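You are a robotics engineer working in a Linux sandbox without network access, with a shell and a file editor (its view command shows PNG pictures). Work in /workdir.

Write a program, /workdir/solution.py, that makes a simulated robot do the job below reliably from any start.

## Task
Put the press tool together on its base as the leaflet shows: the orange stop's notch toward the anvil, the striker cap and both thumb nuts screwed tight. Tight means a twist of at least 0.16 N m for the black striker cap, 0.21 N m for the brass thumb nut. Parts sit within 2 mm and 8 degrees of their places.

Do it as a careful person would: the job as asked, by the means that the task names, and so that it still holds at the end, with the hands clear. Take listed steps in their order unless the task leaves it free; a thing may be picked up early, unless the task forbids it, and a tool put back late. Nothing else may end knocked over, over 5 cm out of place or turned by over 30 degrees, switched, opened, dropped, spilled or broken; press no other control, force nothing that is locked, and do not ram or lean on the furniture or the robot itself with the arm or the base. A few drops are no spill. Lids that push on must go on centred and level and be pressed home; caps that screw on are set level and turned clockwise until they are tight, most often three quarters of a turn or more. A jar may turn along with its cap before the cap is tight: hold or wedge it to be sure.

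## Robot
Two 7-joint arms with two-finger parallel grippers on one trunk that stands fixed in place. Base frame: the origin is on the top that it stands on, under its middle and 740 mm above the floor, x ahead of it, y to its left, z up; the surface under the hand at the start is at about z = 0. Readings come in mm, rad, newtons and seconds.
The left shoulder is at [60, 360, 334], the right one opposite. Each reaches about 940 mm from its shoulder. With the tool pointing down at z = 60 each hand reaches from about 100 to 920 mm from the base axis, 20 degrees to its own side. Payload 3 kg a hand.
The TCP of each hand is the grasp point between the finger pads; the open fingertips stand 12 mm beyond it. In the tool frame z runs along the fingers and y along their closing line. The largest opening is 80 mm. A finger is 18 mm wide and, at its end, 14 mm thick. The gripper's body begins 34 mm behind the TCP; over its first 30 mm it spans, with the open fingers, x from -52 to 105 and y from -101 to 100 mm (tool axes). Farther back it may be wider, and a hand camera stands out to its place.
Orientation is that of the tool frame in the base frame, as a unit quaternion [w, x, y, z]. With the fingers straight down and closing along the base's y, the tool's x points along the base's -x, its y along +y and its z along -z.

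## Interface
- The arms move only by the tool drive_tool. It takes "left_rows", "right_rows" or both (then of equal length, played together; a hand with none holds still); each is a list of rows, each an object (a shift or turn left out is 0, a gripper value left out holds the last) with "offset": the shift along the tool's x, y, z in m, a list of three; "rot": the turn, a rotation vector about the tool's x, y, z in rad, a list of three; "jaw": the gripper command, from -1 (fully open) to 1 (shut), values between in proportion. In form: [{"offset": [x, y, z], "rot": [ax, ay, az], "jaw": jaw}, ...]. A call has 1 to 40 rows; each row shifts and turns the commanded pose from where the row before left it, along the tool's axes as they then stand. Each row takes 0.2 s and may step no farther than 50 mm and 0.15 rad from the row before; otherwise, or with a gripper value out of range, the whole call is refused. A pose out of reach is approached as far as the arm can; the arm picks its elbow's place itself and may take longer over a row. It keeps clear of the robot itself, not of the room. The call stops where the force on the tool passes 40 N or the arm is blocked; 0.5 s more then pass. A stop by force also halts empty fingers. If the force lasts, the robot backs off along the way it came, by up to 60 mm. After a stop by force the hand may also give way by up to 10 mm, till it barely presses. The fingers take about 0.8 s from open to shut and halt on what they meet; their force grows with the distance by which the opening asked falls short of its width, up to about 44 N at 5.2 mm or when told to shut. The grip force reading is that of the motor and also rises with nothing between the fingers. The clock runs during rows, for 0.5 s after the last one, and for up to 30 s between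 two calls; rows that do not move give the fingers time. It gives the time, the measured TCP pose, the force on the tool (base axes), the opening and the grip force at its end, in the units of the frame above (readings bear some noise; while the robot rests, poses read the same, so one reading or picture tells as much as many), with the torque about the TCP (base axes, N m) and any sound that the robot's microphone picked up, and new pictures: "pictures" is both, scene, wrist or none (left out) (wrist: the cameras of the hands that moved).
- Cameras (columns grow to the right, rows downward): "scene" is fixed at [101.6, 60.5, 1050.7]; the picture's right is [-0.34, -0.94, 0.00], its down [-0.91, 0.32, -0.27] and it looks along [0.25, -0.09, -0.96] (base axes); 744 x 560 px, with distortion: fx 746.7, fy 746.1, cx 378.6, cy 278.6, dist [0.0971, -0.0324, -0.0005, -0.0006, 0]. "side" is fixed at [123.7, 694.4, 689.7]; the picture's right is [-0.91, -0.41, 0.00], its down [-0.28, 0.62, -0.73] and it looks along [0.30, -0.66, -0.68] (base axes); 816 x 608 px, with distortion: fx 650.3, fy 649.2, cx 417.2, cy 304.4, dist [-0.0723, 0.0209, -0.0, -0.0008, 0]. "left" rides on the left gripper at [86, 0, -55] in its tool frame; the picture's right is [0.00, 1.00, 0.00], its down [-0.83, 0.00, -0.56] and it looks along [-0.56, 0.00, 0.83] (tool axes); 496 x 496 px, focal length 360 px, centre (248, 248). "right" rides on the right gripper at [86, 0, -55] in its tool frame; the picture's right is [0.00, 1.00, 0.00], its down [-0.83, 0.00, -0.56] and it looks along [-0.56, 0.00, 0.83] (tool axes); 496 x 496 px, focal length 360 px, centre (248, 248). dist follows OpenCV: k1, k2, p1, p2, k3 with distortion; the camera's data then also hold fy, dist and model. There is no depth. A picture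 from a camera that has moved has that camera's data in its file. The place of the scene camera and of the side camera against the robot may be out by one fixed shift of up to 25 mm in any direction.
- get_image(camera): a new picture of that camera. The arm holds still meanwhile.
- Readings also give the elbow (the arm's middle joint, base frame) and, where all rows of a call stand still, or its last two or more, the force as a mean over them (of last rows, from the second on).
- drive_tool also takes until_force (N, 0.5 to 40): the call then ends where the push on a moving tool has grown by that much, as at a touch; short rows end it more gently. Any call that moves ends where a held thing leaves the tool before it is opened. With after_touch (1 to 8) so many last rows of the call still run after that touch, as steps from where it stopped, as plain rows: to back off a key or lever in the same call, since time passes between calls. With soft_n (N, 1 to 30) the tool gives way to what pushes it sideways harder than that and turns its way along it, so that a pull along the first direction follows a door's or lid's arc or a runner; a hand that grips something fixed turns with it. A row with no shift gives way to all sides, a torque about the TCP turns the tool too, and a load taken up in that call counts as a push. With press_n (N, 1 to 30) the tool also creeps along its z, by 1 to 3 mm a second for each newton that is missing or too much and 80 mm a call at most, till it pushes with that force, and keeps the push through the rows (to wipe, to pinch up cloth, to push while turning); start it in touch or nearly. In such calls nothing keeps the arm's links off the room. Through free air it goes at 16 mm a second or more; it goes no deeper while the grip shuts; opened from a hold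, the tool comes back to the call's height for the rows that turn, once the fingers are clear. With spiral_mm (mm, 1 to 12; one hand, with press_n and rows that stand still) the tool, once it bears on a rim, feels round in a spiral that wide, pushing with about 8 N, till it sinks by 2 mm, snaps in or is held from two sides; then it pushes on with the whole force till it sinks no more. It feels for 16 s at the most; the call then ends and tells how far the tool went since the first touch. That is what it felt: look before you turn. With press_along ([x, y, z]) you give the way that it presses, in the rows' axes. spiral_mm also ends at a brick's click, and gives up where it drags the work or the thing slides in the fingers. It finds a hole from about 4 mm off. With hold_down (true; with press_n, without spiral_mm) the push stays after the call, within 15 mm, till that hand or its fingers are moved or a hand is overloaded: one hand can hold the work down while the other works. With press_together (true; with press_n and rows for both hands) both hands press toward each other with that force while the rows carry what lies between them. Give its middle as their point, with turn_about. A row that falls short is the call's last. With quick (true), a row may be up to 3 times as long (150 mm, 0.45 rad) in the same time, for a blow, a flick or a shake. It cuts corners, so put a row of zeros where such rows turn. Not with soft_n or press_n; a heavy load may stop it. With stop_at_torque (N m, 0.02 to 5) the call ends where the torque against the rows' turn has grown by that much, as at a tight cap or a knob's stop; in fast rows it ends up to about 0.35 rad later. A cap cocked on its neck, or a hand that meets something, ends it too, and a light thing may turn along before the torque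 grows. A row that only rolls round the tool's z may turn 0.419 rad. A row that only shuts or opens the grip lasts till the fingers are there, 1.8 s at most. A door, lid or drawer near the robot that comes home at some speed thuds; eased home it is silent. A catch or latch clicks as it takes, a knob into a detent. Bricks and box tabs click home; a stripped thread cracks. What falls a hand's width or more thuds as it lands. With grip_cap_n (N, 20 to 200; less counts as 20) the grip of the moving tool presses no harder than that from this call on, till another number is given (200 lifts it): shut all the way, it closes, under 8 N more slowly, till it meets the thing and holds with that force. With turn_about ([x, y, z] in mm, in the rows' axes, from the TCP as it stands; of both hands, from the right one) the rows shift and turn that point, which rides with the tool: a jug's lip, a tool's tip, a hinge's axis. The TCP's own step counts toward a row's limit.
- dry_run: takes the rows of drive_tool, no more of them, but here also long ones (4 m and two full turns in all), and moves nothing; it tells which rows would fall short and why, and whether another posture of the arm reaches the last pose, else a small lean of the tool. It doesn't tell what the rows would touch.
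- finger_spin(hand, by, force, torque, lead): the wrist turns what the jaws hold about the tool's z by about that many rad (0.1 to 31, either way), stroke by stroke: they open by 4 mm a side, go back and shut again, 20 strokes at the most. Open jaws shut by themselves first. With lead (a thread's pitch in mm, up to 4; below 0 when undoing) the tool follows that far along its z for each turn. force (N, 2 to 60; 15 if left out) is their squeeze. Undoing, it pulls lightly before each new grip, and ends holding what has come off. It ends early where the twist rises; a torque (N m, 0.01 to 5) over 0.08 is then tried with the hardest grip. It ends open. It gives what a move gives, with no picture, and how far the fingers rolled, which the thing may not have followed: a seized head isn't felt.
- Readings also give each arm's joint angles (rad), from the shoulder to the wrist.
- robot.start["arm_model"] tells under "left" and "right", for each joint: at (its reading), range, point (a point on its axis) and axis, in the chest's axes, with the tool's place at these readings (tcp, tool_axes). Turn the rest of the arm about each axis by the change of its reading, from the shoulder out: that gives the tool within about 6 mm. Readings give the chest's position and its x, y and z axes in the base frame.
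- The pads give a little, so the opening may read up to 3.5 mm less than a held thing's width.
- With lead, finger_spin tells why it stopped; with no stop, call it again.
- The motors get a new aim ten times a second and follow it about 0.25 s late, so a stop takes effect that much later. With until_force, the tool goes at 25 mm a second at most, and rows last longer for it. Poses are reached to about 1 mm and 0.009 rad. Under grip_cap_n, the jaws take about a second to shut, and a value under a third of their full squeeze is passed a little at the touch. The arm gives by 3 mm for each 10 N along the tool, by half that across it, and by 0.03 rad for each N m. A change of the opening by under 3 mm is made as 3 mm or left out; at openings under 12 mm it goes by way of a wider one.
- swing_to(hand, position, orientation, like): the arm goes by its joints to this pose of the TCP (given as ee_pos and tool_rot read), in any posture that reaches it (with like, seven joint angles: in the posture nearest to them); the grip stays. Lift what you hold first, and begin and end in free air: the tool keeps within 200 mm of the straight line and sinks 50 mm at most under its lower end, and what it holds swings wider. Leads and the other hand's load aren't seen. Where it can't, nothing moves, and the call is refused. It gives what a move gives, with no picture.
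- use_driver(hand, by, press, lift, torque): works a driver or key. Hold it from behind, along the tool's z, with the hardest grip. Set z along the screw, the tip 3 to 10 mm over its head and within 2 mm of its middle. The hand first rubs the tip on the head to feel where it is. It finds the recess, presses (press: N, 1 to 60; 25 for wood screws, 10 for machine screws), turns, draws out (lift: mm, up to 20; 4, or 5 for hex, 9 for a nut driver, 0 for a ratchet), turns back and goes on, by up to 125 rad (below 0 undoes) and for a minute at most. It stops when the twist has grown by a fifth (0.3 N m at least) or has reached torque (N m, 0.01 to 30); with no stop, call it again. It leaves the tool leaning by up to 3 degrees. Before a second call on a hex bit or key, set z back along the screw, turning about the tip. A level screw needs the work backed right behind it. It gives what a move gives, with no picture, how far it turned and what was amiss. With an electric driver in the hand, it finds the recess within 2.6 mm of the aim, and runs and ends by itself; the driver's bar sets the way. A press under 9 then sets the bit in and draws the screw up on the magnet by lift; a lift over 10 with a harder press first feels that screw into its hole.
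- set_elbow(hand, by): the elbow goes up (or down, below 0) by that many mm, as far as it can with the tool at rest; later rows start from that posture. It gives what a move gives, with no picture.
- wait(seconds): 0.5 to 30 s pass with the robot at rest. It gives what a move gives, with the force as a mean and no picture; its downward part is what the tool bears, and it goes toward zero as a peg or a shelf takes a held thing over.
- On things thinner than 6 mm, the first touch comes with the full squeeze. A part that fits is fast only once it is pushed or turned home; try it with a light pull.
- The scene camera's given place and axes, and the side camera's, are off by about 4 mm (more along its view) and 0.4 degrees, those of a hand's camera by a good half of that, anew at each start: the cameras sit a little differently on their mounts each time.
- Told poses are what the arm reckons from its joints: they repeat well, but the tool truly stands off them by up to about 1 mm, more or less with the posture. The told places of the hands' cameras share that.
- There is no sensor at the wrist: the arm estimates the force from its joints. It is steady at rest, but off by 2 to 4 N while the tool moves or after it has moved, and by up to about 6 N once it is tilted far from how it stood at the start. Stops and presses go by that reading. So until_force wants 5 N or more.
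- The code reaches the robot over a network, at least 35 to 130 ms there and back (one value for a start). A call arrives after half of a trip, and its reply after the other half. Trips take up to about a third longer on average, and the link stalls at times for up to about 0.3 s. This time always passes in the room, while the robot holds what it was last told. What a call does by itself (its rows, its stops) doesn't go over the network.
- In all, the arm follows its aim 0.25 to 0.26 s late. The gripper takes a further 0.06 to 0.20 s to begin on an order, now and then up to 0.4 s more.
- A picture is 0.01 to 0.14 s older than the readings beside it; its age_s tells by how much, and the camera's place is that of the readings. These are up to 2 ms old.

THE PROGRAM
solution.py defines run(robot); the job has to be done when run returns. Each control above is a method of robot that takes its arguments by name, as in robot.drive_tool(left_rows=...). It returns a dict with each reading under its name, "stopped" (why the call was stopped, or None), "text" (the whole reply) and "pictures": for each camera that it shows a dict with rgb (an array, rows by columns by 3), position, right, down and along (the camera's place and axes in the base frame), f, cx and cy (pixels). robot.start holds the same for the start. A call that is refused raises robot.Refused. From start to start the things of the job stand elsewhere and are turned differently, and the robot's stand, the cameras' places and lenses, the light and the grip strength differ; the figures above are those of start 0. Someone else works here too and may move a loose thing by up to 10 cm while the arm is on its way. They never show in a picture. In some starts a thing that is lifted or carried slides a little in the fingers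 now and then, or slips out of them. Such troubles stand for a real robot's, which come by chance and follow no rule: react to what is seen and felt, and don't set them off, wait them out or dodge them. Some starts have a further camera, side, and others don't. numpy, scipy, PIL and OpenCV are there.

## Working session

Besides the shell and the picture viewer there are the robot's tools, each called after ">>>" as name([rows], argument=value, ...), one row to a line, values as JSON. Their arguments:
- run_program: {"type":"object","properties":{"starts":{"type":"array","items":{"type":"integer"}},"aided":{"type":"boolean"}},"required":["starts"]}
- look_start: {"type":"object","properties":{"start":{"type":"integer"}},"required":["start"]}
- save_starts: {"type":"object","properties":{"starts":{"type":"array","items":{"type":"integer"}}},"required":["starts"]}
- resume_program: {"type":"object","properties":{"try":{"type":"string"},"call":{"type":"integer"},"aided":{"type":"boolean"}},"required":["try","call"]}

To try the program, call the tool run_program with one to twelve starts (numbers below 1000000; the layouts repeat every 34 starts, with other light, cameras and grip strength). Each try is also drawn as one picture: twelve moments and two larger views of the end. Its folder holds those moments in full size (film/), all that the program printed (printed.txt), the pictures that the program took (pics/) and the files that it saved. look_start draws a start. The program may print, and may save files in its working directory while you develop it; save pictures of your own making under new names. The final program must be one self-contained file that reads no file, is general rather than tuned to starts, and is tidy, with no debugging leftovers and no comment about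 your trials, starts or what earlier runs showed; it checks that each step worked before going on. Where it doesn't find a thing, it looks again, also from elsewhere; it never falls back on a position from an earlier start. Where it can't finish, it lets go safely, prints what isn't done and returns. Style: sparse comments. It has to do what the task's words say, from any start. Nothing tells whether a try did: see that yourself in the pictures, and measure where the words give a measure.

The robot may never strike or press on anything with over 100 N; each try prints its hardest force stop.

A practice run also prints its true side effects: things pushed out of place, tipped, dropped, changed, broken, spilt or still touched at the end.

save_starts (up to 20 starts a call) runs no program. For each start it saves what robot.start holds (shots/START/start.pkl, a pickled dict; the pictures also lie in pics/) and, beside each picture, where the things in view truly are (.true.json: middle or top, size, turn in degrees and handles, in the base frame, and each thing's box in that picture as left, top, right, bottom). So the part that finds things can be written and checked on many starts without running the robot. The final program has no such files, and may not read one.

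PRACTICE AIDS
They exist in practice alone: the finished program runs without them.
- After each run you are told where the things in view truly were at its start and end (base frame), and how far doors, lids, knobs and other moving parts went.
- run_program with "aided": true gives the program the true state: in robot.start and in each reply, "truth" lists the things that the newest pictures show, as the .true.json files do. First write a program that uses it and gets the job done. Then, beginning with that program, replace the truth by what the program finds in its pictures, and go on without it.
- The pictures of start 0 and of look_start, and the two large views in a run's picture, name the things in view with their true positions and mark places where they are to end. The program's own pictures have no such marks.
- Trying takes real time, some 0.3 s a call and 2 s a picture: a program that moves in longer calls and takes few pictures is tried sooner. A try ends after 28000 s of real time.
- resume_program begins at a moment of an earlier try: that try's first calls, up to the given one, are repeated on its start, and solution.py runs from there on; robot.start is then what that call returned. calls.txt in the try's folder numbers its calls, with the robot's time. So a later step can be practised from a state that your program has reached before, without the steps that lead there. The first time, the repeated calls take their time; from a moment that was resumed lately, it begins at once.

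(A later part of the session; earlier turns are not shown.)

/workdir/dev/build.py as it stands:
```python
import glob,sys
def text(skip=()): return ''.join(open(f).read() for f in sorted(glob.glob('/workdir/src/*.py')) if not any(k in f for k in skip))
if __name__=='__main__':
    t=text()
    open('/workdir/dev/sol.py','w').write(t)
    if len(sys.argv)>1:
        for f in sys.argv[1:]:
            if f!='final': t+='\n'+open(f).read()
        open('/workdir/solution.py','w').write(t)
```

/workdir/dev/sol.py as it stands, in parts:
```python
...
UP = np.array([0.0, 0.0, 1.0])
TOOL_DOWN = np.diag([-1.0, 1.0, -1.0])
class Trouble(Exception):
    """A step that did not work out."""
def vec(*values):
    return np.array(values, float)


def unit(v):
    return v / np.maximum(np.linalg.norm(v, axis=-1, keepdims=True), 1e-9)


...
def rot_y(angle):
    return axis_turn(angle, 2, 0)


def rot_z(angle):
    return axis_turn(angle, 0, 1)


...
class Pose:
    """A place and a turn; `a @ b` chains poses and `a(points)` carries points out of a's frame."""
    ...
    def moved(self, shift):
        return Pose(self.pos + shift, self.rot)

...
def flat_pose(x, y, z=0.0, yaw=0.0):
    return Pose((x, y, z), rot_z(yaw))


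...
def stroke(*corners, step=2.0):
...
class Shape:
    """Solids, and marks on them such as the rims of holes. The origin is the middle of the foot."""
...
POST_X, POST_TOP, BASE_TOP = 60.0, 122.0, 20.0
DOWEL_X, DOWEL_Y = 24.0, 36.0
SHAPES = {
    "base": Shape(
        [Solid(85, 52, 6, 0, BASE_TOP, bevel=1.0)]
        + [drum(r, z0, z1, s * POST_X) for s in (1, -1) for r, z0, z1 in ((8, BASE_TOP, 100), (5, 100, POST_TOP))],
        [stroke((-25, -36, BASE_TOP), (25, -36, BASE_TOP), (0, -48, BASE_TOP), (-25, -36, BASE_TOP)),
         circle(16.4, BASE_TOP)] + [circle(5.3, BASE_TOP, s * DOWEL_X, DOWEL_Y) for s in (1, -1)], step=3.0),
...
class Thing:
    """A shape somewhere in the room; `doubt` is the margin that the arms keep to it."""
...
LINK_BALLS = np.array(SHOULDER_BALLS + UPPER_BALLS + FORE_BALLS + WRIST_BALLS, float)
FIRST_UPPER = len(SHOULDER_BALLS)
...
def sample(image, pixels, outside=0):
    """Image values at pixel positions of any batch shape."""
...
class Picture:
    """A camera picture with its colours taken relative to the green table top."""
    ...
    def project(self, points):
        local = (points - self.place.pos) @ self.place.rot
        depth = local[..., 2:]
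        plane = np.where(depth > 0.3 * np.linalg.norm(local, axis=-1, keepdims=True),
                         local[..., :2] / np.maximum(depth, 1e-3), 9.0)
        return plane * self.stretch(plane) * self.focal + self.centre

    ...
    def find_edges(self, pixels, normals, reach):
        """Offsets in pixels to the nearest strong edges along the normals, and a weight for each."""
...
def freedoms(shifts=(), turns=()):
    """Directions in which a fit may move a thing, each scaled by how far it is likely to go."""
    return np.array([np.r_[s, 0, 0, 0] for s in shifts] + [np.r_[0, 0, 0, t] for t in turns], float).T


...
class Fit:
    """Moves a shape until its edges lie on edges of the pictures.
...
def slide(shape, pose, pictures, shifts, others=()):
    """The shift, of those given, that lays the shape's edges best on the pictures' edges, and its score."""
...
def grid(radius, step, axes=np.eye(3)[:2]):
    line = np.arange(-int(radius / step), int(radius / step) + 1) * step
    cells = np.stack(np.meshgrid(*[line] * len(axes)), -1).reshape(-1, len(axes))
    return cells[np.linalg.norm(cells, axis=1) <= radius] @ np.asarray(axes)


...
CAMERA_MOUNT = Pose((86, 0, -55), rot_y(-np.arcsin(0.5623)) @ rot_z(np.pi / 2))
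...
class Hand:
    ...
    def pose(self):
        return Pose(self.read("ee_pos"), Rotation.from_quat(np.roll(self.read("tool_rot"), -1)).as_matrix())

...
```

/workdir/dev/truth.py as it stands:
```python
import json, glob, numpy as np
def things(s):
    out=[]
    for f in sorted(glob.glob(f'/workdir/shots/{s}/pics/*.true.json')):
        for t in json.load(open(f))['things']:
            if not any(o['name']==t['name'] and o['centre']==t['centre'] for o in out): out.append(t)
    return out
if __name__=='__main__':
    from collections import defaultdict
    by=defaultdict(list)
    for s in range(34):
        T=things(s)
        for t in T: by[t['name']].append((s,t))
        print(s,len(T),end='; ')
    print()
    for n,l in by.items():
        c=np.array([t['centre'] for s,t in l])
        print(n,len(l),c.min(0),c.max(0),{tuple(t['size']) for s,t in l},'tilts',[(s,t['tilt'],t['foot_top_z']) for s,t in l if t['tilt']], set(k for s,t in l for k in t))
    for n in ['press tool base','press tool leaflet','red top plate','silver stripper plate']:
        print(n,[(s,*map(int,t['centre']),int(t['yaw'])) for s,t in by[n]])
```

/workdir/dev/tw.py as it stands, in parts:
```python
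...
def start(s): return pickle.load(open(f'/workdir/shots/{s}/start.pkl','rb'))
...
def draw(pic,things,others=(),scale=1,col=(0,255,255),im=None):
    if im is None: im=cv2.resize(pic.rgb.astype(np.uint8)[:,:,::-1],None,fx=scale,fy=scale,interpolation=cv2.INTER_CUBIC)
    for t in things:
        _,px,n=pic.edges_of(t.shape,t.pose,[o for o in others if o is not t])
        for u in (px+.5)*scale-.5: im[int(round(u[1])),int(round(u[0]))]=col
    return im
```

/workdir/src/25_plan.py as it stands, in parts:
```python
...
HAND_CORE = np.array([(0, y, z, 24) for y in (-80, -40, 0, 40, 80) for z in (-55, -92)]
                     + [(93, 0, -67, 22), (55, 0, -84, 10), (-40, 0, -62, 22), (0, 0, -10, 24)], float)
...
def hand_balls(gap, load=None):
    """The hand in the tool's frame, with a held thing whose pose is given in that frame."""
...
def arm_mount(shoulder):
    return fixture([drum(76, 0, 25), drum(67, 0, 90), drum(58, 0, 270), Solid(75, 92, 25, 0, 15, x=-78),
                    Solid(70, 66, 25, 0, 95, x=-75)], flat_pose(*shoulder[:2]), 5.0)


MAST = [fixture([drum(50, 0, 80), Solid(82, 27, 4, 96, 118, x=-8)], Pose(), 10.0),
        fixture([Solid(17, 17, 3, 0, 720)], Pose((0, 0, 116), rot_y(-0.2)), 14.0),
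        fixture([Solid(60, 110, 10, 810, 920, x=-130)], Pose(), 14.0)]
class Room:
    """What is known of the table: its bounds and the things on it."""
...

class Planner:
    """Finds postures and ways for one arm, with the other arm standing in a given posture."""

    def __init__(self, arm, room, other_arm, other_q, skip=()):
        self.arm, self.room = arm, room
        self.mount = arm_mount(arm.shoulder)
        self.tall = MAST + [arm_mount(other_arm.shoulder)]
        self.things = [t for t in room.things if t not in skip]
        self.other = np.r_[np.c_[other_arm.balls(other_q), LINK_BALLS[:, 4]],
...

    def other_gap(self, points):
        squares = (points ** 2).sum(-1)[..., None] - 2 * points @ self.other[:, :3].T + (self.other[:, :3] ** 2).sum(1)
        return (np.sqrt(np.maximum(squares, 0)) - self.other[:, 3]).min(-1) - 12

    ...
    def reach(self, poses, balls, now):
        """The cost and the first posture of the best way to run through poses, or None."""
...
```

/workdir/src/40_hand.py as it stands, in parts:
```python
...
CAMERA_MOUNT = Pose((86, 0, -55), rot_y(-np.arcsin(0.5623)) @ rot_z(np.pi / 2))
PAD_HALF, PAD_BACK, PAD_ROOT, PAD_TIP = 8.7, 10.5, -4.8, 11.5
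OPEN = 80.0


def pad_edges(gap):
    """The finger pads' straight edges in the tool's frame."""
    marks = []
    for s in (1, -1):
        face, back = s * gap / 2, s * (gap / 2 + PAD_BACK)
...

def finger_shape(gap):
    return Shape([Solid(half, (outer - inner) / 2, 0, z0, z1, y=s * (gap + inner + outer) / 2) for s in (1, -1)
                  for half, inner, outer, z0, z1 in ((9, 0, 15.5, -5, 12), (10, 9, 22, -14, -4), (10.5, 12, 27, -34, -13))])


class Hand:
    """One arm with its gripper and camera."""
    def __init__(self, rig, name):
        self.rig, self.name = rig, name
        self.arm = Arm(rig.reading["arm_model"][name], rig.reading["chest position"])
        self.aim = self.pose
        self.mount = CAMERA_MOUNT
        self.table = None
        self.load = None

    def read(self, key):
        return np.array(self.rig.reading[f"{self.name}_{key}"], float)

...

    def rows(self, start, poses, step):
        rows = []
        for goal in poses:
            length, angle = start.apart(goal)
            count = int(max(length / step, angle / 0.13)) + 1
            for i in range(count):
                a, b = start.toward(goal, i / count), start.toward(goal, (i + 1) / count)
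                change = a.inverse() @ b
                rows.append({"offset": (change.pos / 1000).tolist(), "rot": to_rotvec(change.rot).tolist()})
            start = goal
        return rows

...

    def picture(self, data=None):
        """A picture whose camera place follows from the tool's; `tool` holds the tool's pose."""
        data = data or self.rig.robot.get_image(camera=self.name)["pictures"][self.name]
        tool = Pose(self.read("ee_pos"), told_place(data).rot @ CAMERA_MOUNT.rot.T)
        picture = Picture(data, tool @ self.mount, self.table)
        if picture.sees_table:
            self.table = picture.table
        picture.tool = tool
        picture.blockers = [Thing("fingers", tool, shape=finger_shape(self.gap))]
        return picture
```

View /workdir/start0/pics/000_scene.png

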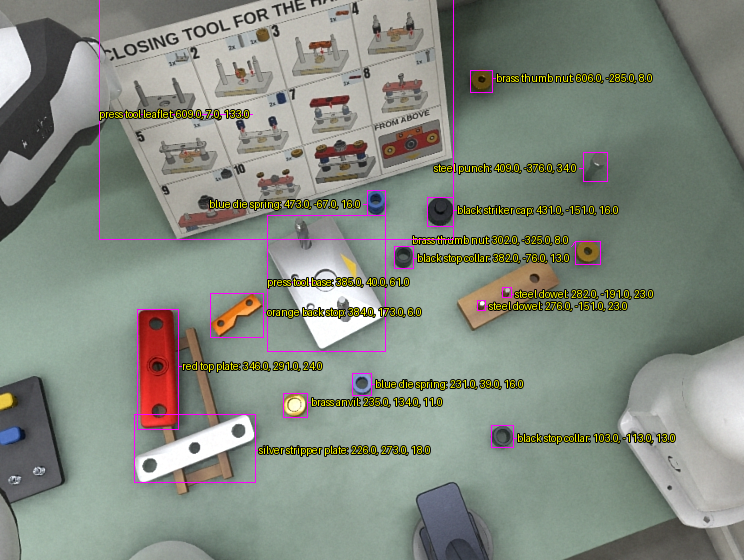

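View /workdir/view/a.png

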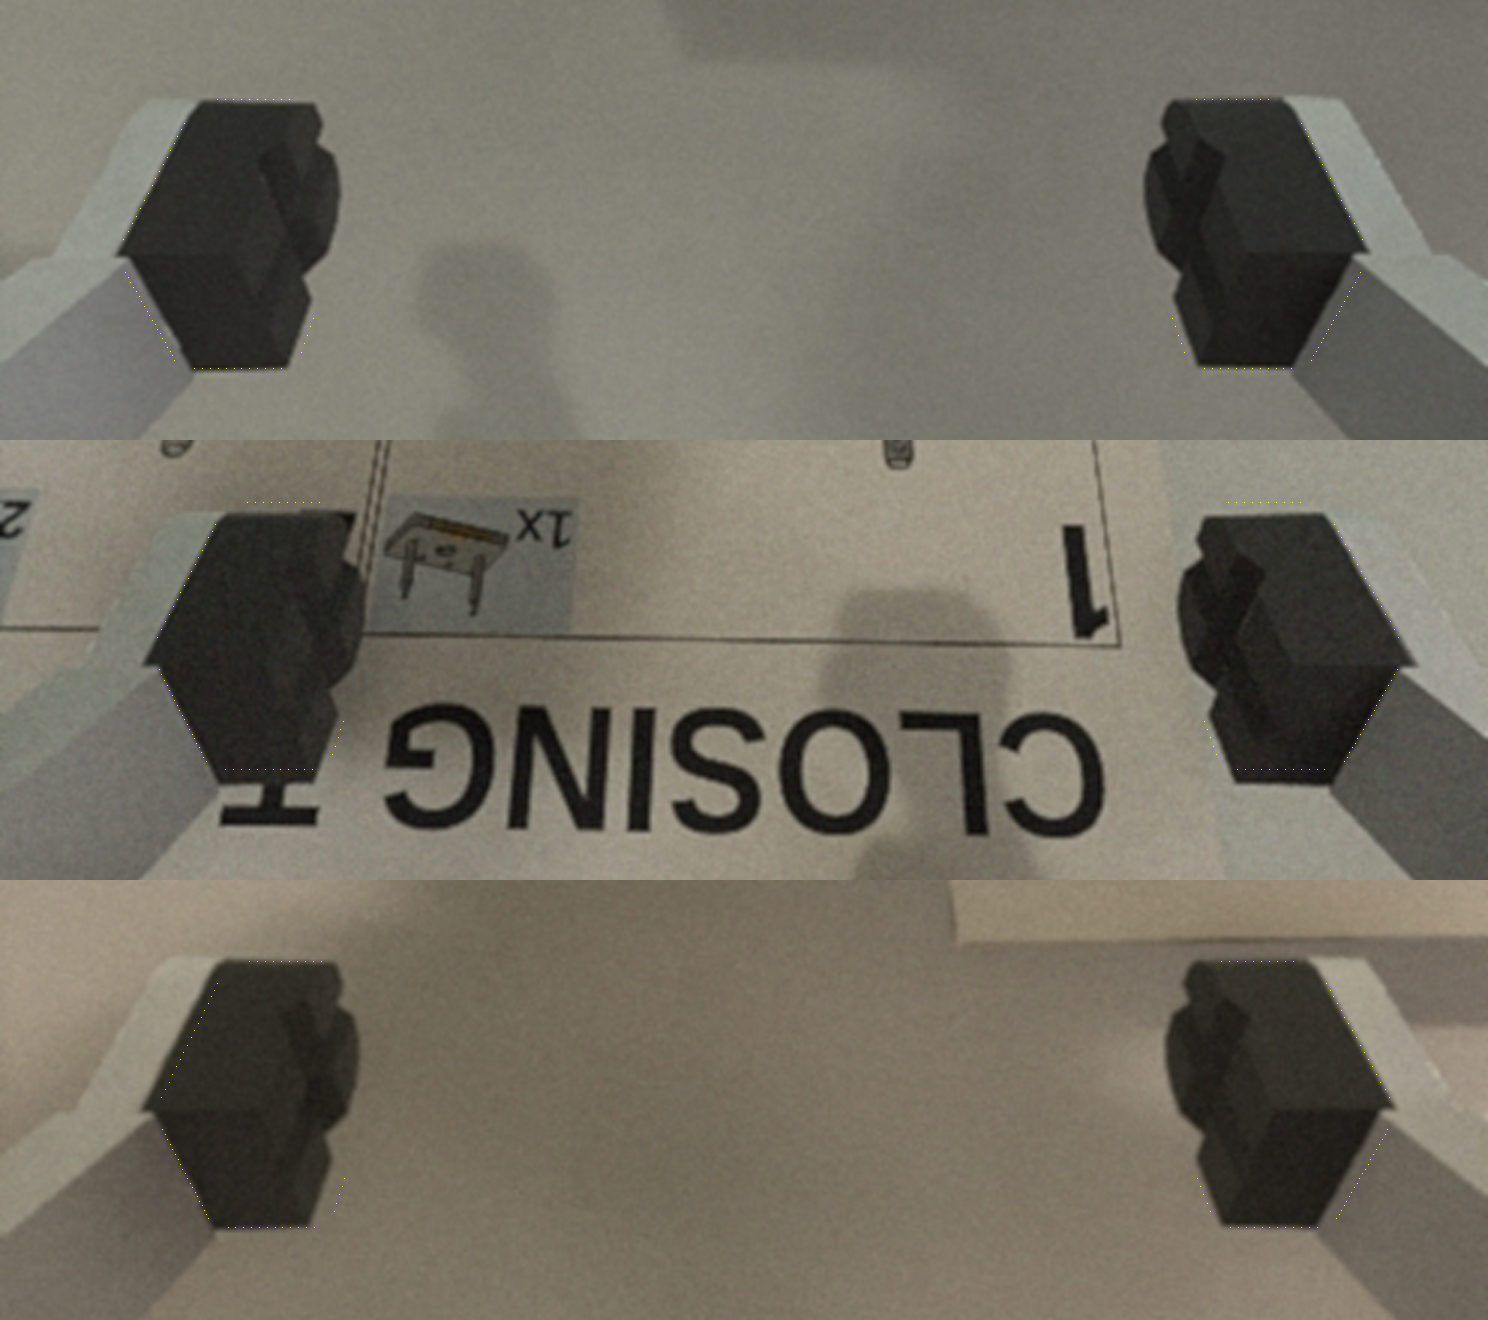

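```bash
cd /workdir; cat > /tmp/p2.py <<'E'
import sys; sys.path.insert(0,'dev')
from tw import *
import sol
from scipy.optimize import least_squares
pics=[]
for s in range(34):
    d=start(s)
    for h in('left','right'):
        data=d['pictures'][h]
        p=Picture(data,CAMERA_MOUNT,np.float32([130,140,125]))
        grey=cv2.GaussianBlur(p.rgb.mean(2),(0,0),1)
        dark=np.median(sample(grey,p.project(np.array([(8.7,sg*46,z) for sg in(1,-1) for z in (0,2,4,6)]))))
        g=np.clip(p.rgb.mean(2,keepdims=True),1.2*dark,2.2*dark)*np.ones(3)*(50/dark)
        pics.append((s,h,Picture(dict(data,rgb=g),CAMERA_MOUNT,np.float32([130,130,130])),p,dark))
print([int(p[4]) for p in pics])
def pads(D):
    xt,zt,yb,xb,yr,zr,xf,yf=D
    marks=[]
    for s in(1,-1):
        marks+=[stroke((8.7,s*43.5,zt),(8.7,s*49,zt),step=.7),
            stroke((8.7,s*yb,9),(8.7,s*(yb+xb),-3),step=.7),
            stroke((6,s*yr,zr),(-7.5,s*(yr+xt),zr),step=.7),
            stroke((xf,s*49,zr),(xf,s*41,zr),step=.7),
            stroke((-8.7,s*yf,-4),(-8.7,s*yf,1),step=.7)]
    return Shape([],marks)
D=np.array([0,11.5,50.5,0,50,-4.8,-8.7,40.7])
def cal(p,D):
    sh=pads(D); P,sc=slide(sh,Pose(),[p],grid(7,.7,np.eye(3)))
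    return Fit(sh,P,[p],freedoms(5*np.eye(3)),reaches=(4,3,2.5),pivot=np.zeros(3))
for it in range(3):
    F=[cal(p[2],D) for p in pics]
    X=np.array([f.pose.pos for f in F]); print('D',D,'mean',X.mean(0),'std',X.std(0),np.abs(X).max(0),np.percentile([f.share for f in F],[0,10,50,100]))
    obs=[]
    for p,f in zip(pics,F):
        pts=np.concatenate([m[0] for m in pads(D).marks]); tg=np.concatenate([m[1] for m in pads(D).marks])
        px=p[2].project(f.pose(pts)); al=unit(p[2].project(f.pose(pts+.1*tg))-px); n=np.c_[al[:,1],-al[:,0]]
        o,w=p[2].find_edges(px,n,3); obs.append((px+o[:,None]*n,n,w))
    cnt=[len(m[0]) for m in pads(D).marks]
    def pts_of(D):
        sh=pads(D); return np.concatenate([cv2.resize(m[0],(3,c),interpolation=cv2.INTER_LINEAR) for m,c in zip(sh.marks,cnt)])
    def res(v):
        Dv=v[:8].copy(); Dv[5]=-4.8; T=v[8:].reshape(-1,3); pts=pts_of(Dv)
        r=[((p[2].project(pts+t)-o[0])*o[1]).sum(1)*o[2] for p,t,o in zip(pics,T,obs)]
        return np.r_[np.concatenate(r),100*T.mean(0),v[5]+4.8]
    r=least_squares(res,np.r_[D,(X-X.mean(0)).ravel()],loss='soft_l1',f_scale=.3,max_nfev=12)
    D=r.x[:8]; print(np.median(np.abs(r.fun)))
    print(np.median(r.fun[:-4].reshape(68,-1),0)[:sum(cnt)//2])
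F=[cal(p[2],D) for p in pics]
X=np.array([f.pose.pos for f in F]); print('D',D,'mean',X.mean(0),'std',X.std(0),np.abs(X).max(0),np.percentile([f.share for f in F],[0,10,50,100]))
o=np.argsort([f.share for f in F])
ims=[draw(pics[k][3],[Thing('x',F[k].pose,shape=pads(D))],scale=2)[640:940] for k in (o[0],o[1],o[30])]
cv2.imwrite('view/a.png',np.vstack(ims))
E
time python3 /tmp/p2.py
```

```text
[43, 43, 44, 52, 35, 42, 53, 48, 40, 43, 54, 45, 33, 32, 39, 94, 50, 51, 41, 36, 45, 42, 48, 49, 34, 42, 38, 36, 38, 36, 42, 46, 43, 42, 38, 42, 111, 42, 52, 36, 39, 33, 37, 41, 50, 52, 45, 36, 52, 48, 42, 39, 39, 42, 66, 47, 40, 44, 20, 43, 48, 34, 60, 48, 41, 45, 39, 49]
D [ 0.  11.5 50.5  0.  50.  -4.8 -8.7 40.7] mean [-1.62  0.1   0.58] std [2.   1.32 2.36] [5.95 4.49 5.81] [0.32 0.59 0.7  0.76]
0.17559465779822273
[ 0.    0.    0.    0.    0.    0.    0.    0.16  0.12  0.11  0.08  0.08  0.05  0.01  0.    0.    0.   -0.01 -0.01  0.03 -0.01  0.05  0.03  0.06  0.    0.   -0.    0.   -0.02 -0.04  0.   -0.03 -0.07
 -0.02 -0.04 -0.01  0.   -0.06 -0.06 -0.02 -0.01 -0.05 -0.06 -0.    0.    0.    0.    0.    0.    0.08  0.13  0.25  0.24  0.12  0.04  0.03 -0.   -0.06 -0.15 -0.12 -0.14]
D [ -0.03   9.76  49.42   0.08  49.34  -4.8  -10.12  40.15] mean [-0.08  0.07  0.03] std [2.05 1.22 2.32] [5.   3.74 6.12] [0.3  0.74 0.95 1.  ]
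0.23724036392855058
[ 0.04  0.02  0.   -0.02 -0.08 -0.12 -0.02  0.27  0.12  0.06  0.02  0.03  0.03  0.04  0.03  0.04  0.    0.02  0.02  0.01  0.05  0.06  0.05  0.06  0.02 -0.02 -0.03 -0.05 -0.08 -0.09 -0.04 -0.03 -0.06
 -0.04 -0.06 -0.04 -0.   -0.04 -0.06 -0.03 -0.06 -0.03 -0.04 -0.07 -0.13 -0.07  0.    0.02  0.14  0.22  0.24  0.33  0.39  0.38  0.08  0.   -0.01 -0.05 -0.05 -0.08 -0.12]
D [ -0.01   9.49  49.39   0.11  49.28  -4.8  -10.13  40.13] mean [ 0.05  0.1  -0.04] std [1.95 1.3  2.3 ] [5.05 4.39 6.15] [0.36 0.76 0.98 1.  ]
0.23616230938947783
[ 0.06  0.02  0.   -0.01 -0.01 -0.06 -0.11  0.3   0.1   0.04  0.04  0.05  0.05  0.03  0.01  0.03 -0.   -0.02  0.02 -0.01  0.01  0.06  0.03  0.06  0.02 -0.02 -0.05 -0.06 -0.05 -0.05 -0.02 -0.03 -0.05
 -0.04 -0.06 -0.04  0.   -0.07 -0.05 -0.01 -0.06 -0.03 -0.04 -0.12 -0.17 -0.09 -0.07  0.02  0.16  0.23  0.26  0.36  0.38  0.41  0.08  0.03 -0.   -0.04 -0.06 -0.1  -0.1 ]
D [ -0.01   9.49  49.42   0.11  49.32  -4.8  -10.16  40.16] mean [0.  0.1 0. ] std [1.96 1.3  2.3 ] [5.   4.39 6.12] [0.36 0.76 0.98 1.  ]
real	1m20.483s
user	1m13.817s
sys	0m15.712s
```

```bash
cd /workdir; python3 - <<'E'
import re
s=open('src/40_hand.py').read()
a=s.index('PAD_HALF, PAD_BACK'); b=s.index('def finger_shape')
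s=s[:a]+'''OPEN = 80.0
OPEN_PADS = Shape([], [stroke(*[(x, s * y, z) for x, y, z in line], step=0.7) for s in (1, -1) for line in (
    ((8.7, 43.5, 9.5), (8.7, 49, 9.5)), ((8.7, 49.4, 9), (8.7, 49.5, -3)), ((6, 49.3, -4.8), (-7.5, 49.3, -4.8)),
    ((-10.15, 49, -4.8), (-10.15, 41, -4.8)), ((-8.7, 40.15, -4), (-8.7, 40.15, 1)))])


'''+s[b:]
s=s.replace('''        self.mount = CAMERA_MOUNT
''','''        self.mount, self.mount_share = CAMERA_MOUNT, 0.5
''')
s=s.replace('''        tool = Pose(self.read("ee_pos"), told''','''        if self.gap > OPEN - 0.4 and self.mount_share < 0.93:
            self.calibrate(data)
        tool = Pose(self.read("ee_pos"), told''')
s=s.replace('''    def picture(self, data=None):''','''    def calibrate(self, data):
        """Finds where the camera sits from the dark outlines of the open pads."""
        grey = np.mean(data["rgb"], axis=2)
        faces = np.array([(8.7, y, z) for y in (46, -46) for z in (0, 2, 4, 6)])
        dark = max(np.median(sample(cv2.blur(grey, (3, 3)), Picture(data, CAMERA_MOUNT).project(faces))), 5)
        outlines = Picture(dict(data, rgb=np.dstack([50 * np.clip(grey / dark, 1.2, 2.2)] * 3)), CAMERA_MOUNT)
        guess = slide(OPEN_PADS, Pose(), [outlines], grid(8, 0.7, np.eye(3)))[0]
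        fit = Fit(OPEN_PADS, guess, [outlines], freedoms(5 * np.eye(3)), reaches=(4, 3, 2.5))
        if fit.share > self.mount_share:
            self.mount, self.mount_share = CAMERA_MOUNT.moved(-fit.pose.pos), fit.share

    def picture(self, data=None):''')
s=s.replace('''    def rows(self, start, poses, step):''','''    def balls(self):
        return hand_balls(self.gap, self.load)

    def rows(self, start, poses, step):''')
open('src/40_hand.py','w').write(s)

s=open('src/25_plan.py').read()
a=s.index('class Planner:'); b=s.index('    def other_gap')
s=s[:a]+'''def body_balls(arm, q):
    return np.r_[np.c_[arm.balls(q), LINK_BALLS[:, 4]], np.c_[arm.tool(q)(HAND_CORE[:, :3]), HAND_CORE[:, 3]]]


PARKED = [vec(turn, back, 0, bend, 0, wrist, 0) for back, bend, wrist in ((-0.35, 1.75, 1.5), (-0.45, 1.0, 1.9))
          for turn in (0, -0.7, 0.7, -1.4, 1.4)]


class Planner:
    """Finds postures and ways for one arm. With no posture given, the other arm is taken to make way."""

    def __init__(self, arm, room, other_arm, other_q=None, skip=()):
        self.arm, self.room = arm, room
        self.mount = arm_mount(arm.shoulder)
        self.tall = MAST + [arm_mount(other_arm.shoulder)]
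        self.things = [t for t in room.things if t not in skip]
        self.other = body_balls(other_arm, PARKED[0])[:FIRST_UPPER + 3] if other_q is None else body_balls(other_arm, other_q)

'''+s[b:]
open('src/25_plan.py','w').write(s)
E
cat > src/45_rig.py <<'E'


class Rig:
    """The robot, its latest readings and what it knows of the room."""

    def __init__(self, robot):
        self.robot, self.reading = robot, dict(robot.start)
        self.hands = [Hand(self, name) for name in ("left", "right")]
        self.room = Room()
        self.rng = np.random.default_rng(0)

    def call(self, control, **arguments):
        """Runs a control; returns why it was stopped or refused, or None."""
        try:
            reply = getattr(self.robot, control)(**arguments)
        except self.robot.Refused as refusal:
            return f"refused: {refusal}"
        self.reading.update(reply)
        return reply["stopped"]

    def other(self, hand):
        return self.hands[hand is self.hands[0]]

    def planner(self, hand, skip=(), as_it_stands=False):
        other = self.other(hand)
        return Planner(hand.arm, self.room, other.arm, other.q if as_it_stands else None, skip)

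    def make_way(self, hand, postures):
        """Parks the other arm, if need be, clear of the postures that this one is to take."""
        other = self.other(hand)
        wanted = np.concatenate([body_balls(hand.arm, q) for q in [hand.q] + list(postures)])

        def room_left(q):
            balls = body_balls(other.arm, q)[FIRST_UPPER + 3:]
            apart = np.linalg.norm(balls[:, None, :3] - wanted[:, :3], axis=-1) - balls[:, 3:] - wanted[:, 3]
            return min(apart.min(), 130)

        best = room_left(other.q) + 30
        if best < 130 or other.pose.pos[2] < 300:
            clear = self.planner(other).gap(np.array(PARKED), other.balls()) > 20
            for q in sorted(itertools.compress(PARKED, clear), key=lambda q: -room_left(q)):
                if (room_left(q) > best or other.pose.pos[2] < 300) and self.swing(other, q):
                    break

    def swing(self, hand, goal):
        """Takes an arm to a posture by a clear way; False if there is none."""
        for _ in range(4):
            if np.abs(hand.q - goal).max() < 0.03:
                return True
            route = self.planner(hand, as_it_stands=True).route(hand.q, goal, hand.balls(), self.rng)
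            if route is None:
                return False
            for q in route:
                stopped = hand.swing(q)
                if stopped and not stopped.startswith("refused"):
                    raise Trouble(f"the {hand.name} arm was stopped on its way: {stopped}")
                if stopped or np.abs(hand.q - q).max() > 0.15:
                    break
            else:
                return True
        return False

    def go(self, hand, goal, later=()):
        self.make_way(hand, [goal, *later])
        if not self.swing(hand, goal):
            raise Trouble(f"the {hand.name} arm finds no clear way")
E
cat > src/60_carry.py <<'E'


# ---------------------------------------------------------------- grips and seats

class Grip:
    """A way to hold a part: the tool's pose in the part's frame, the fingertips reaching down to `floor`."""

    def __init__(self, width, floor, lean=0.0, yaw=0.0, along=0.0, cost=0.0):
        height = floor + 12 * np.cos(lean) + 9 * abs(np.sin(lean))
        self.tool = Pose((along, 0, height), rot_z(yaw) @ TOOL_DOWN @ rot_y(lean))
        self.width, self.cost = width, cost + (1.0 + 1.5 * abs(lean) if lean else 0)


LEANS = (0.0, 0.35, -0.3, 0.6, 0.85)
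GRIPS = {
    "anvil": [Grip(30, 9.5, lean) for lean in LEANS],
    "dowel": [Grip(8, 18, lean) for lean in LEANS],
    "stop": [Grip(72, 2, lean, yaw) for lean in LEANS for yaw in (np.pi / 2, -np.pi / 2)]
    + [Grip(22, 2, lean, yaw, along, 1.0) for lean in LEANS[:3] for yaw in (0, np.pi) for along in (24, -24)],
    "collar": [Grip(26, 14, lean) for lean in LEANS],
    "stripper": [Grip(36, 1, lean, 0, along, abs(along) / 20) for lean in LEANS[:3] for along in (-2, 25, -25)],
    "spring": [Grip(26, 20, lean) for lean in LEANS],
    "plate": [Grip(46, 2, lean, 0, along, abs(along) / 15) for lean in LEANS[:4] for along in (0, 25, -25)],
    "punch": [Grip(20, 57, lean) for lean in LEANS],
    "cap": [Grip(38, 5, lean) for lean in LEANS],
    "nut": [Grip(32, 6, lean) for lean in LEANS],
}


def equivalents(kind, pose):
    """The poses in which a part looks the same as in this one."""
    count = 24 if SHAPES[kind].round else 1 if kind == "stop" else 2
    return [pose @ flat_pose(0, 0, 0, 2 * np.pi * k / count) for k in range(count)]


class Seat:
    """Where a part belongs, in the base's frame; its foot first meets the work at height `entry`."""

    def __init__(self, kind, x, y, z, entry, slides=(0,), torque=None):
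        self.kind, self.pose, self.entry = kind, flat_pose(x, y, z), entry
        self.slides, self.torque = slides, torque
        self.part = None


def leaflet_steps():
    sides = (-1, 1)
    return [
        [Seat("dowel", s * DOWEL_X, DOWEL_Y, 6, BASE_TOP) for s in sides] + [Seat("anvil", 0, 0, 12, BASE_TOP)],
        [Seat("stop", 0, DOWEL_Y, BASE_TOP, 42)],
        [Seat("collar", s * POST_X, 0, BASE_TOP, POST_TOP, (46, 52)) for s in sides],
        [Seat("stripper", 0, 0, 46, POST_TOP, (0, 10, 22, 34))],
        [Seat("spring", s * POST_X, 0, 54, POST_TOP, (6, 12, 20)) for s in sides],
        [Seat("plate", 0, 0, 86, POST_TOP)],
        [Seat("punch", 0, 0, 45, 106, (5,))],
        [Seat("cap", 0, 0, 100, 118, torque=0.16)],
        [Seat("nut", s * POST_X, 0, 100, POST_TOP, torque=0.21) for s in sides],
    ]


class Leg:
    """One end of a carry: the part's pose there, the tool's poses on the way in and the first posture."""

    def __init__(self, cost, q, part, poses, gap):
        self.cost, self.q, self.part, self.poses, self.gap = cost, q, part, poses, gap


def best_leg(planner, hand, options):
    """The cheapest of (extra cost, part's pose, tool's poses, opening) that the arm can do, or None."""
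    best = None
    for extra, part, poses, gap in options:
        if best is None or extra + 0.6 < best.cost:
            found = planner.reach(poses, hand_balls(gap), hand.q)
            if found and (best is None or found[0] + extra < best.cost):
                best = Leg(found[0] + extra, found[1], part, poses, gap)
    return best


def ways_in(tool):
    """Extra costs and hovering poses from which to come down on a grip."""
    back = -tool.rot[:, 2]
    yield 0.0, [tool.moved(25 * UP + 35 * back), tool.moved(25 * UP), tool]
    yield 1.0, [tool.moved(28 * UP), tool]


def plan_pick(rig, hand, part, grip):
    planner = rig.planner(hand, skip=[part])
    for spare, extra in ((22, 0.0), (9, 1.0)):
        gap = min(grip.width + spare, OPEN)
        options = [(extra + cost, pose, poses, gap) for pose in equivalents(part.kind, part.pose)
                   for cost, poses in ways_in(pose @ grip.tool)]
        leg = best_leg(planner, hand, sorted(options, key=lambda option: option[0]))
        if leg:
            return leg
    return None


def plan_place(rig, hand, part, grip, base, seat):
    planner = rig.planner(hand, skip=[part])
    for slide_mm in seat.slides:
        options = []
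        for pose in equivalents(seat.kind, base.pose @ seat.pose):
            tool = pose @ grip.tool
            hover = tool.moved((seat.entry - seat.pose.pos[2] + 18) * UP)
            poses = [hover, tool.moved(slide_mm * UP)]
            sides = (1, -1) if seat.kind in ("stripper", "plate") else ()
            options += [(0.0, pose, [hover.moved(105 * s * pose.rot[:, 1])] + poses, grip.width + 8) for s in sides]
            options.append((2.0 * bool(sides), pose, poses, min(grip.width + 8, OPEN)))
        leg = best_leg(planner, hand, options)
        if leg:
            leg.cost += 0.04 * (slide_mm - seat.slides[0])
            return leg
    return None
E
python3 dev/build.py; cat dev/truth.py
```

```text
import json, glob, numpy as np
def things(s):
    out=[]
    for f in sorted(glob.glob(f'/workdir/shots/{s}/pics/*.true.json')):
        for t in json.load(open(f))['things']:
            if not any(o['name']==t['name'] and o['centre']==t['centre'] for o in out): out.append(t)
    return out
if __name__=='__main__':
    from collections import defaultdict
    by=defaultdict(list)
    for s in range(34):
        T=things(s)
        for t in T: by[t['name']].append((s,t))
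        print(s,len(T),end='; ')
    print()
    for n,l in by.items():
        c=np.array([t['centre'] for s,t in l])
        print(n,len(l),c.min(0),c.max(0),{tuple(t['size']) for s,t in l},'tilts',[(s,t['tilt'],t['foot_top_z']) for s,t in l if t['tilt']], set(k for s,t in l for k in t))
    for n in ['press tool base','press tool leaflet','red top plate','silver stripper plate']:
        print(n,[(s,*map(int,t['centre']),int(t['yaw'])) for s,t in by[n]])
```

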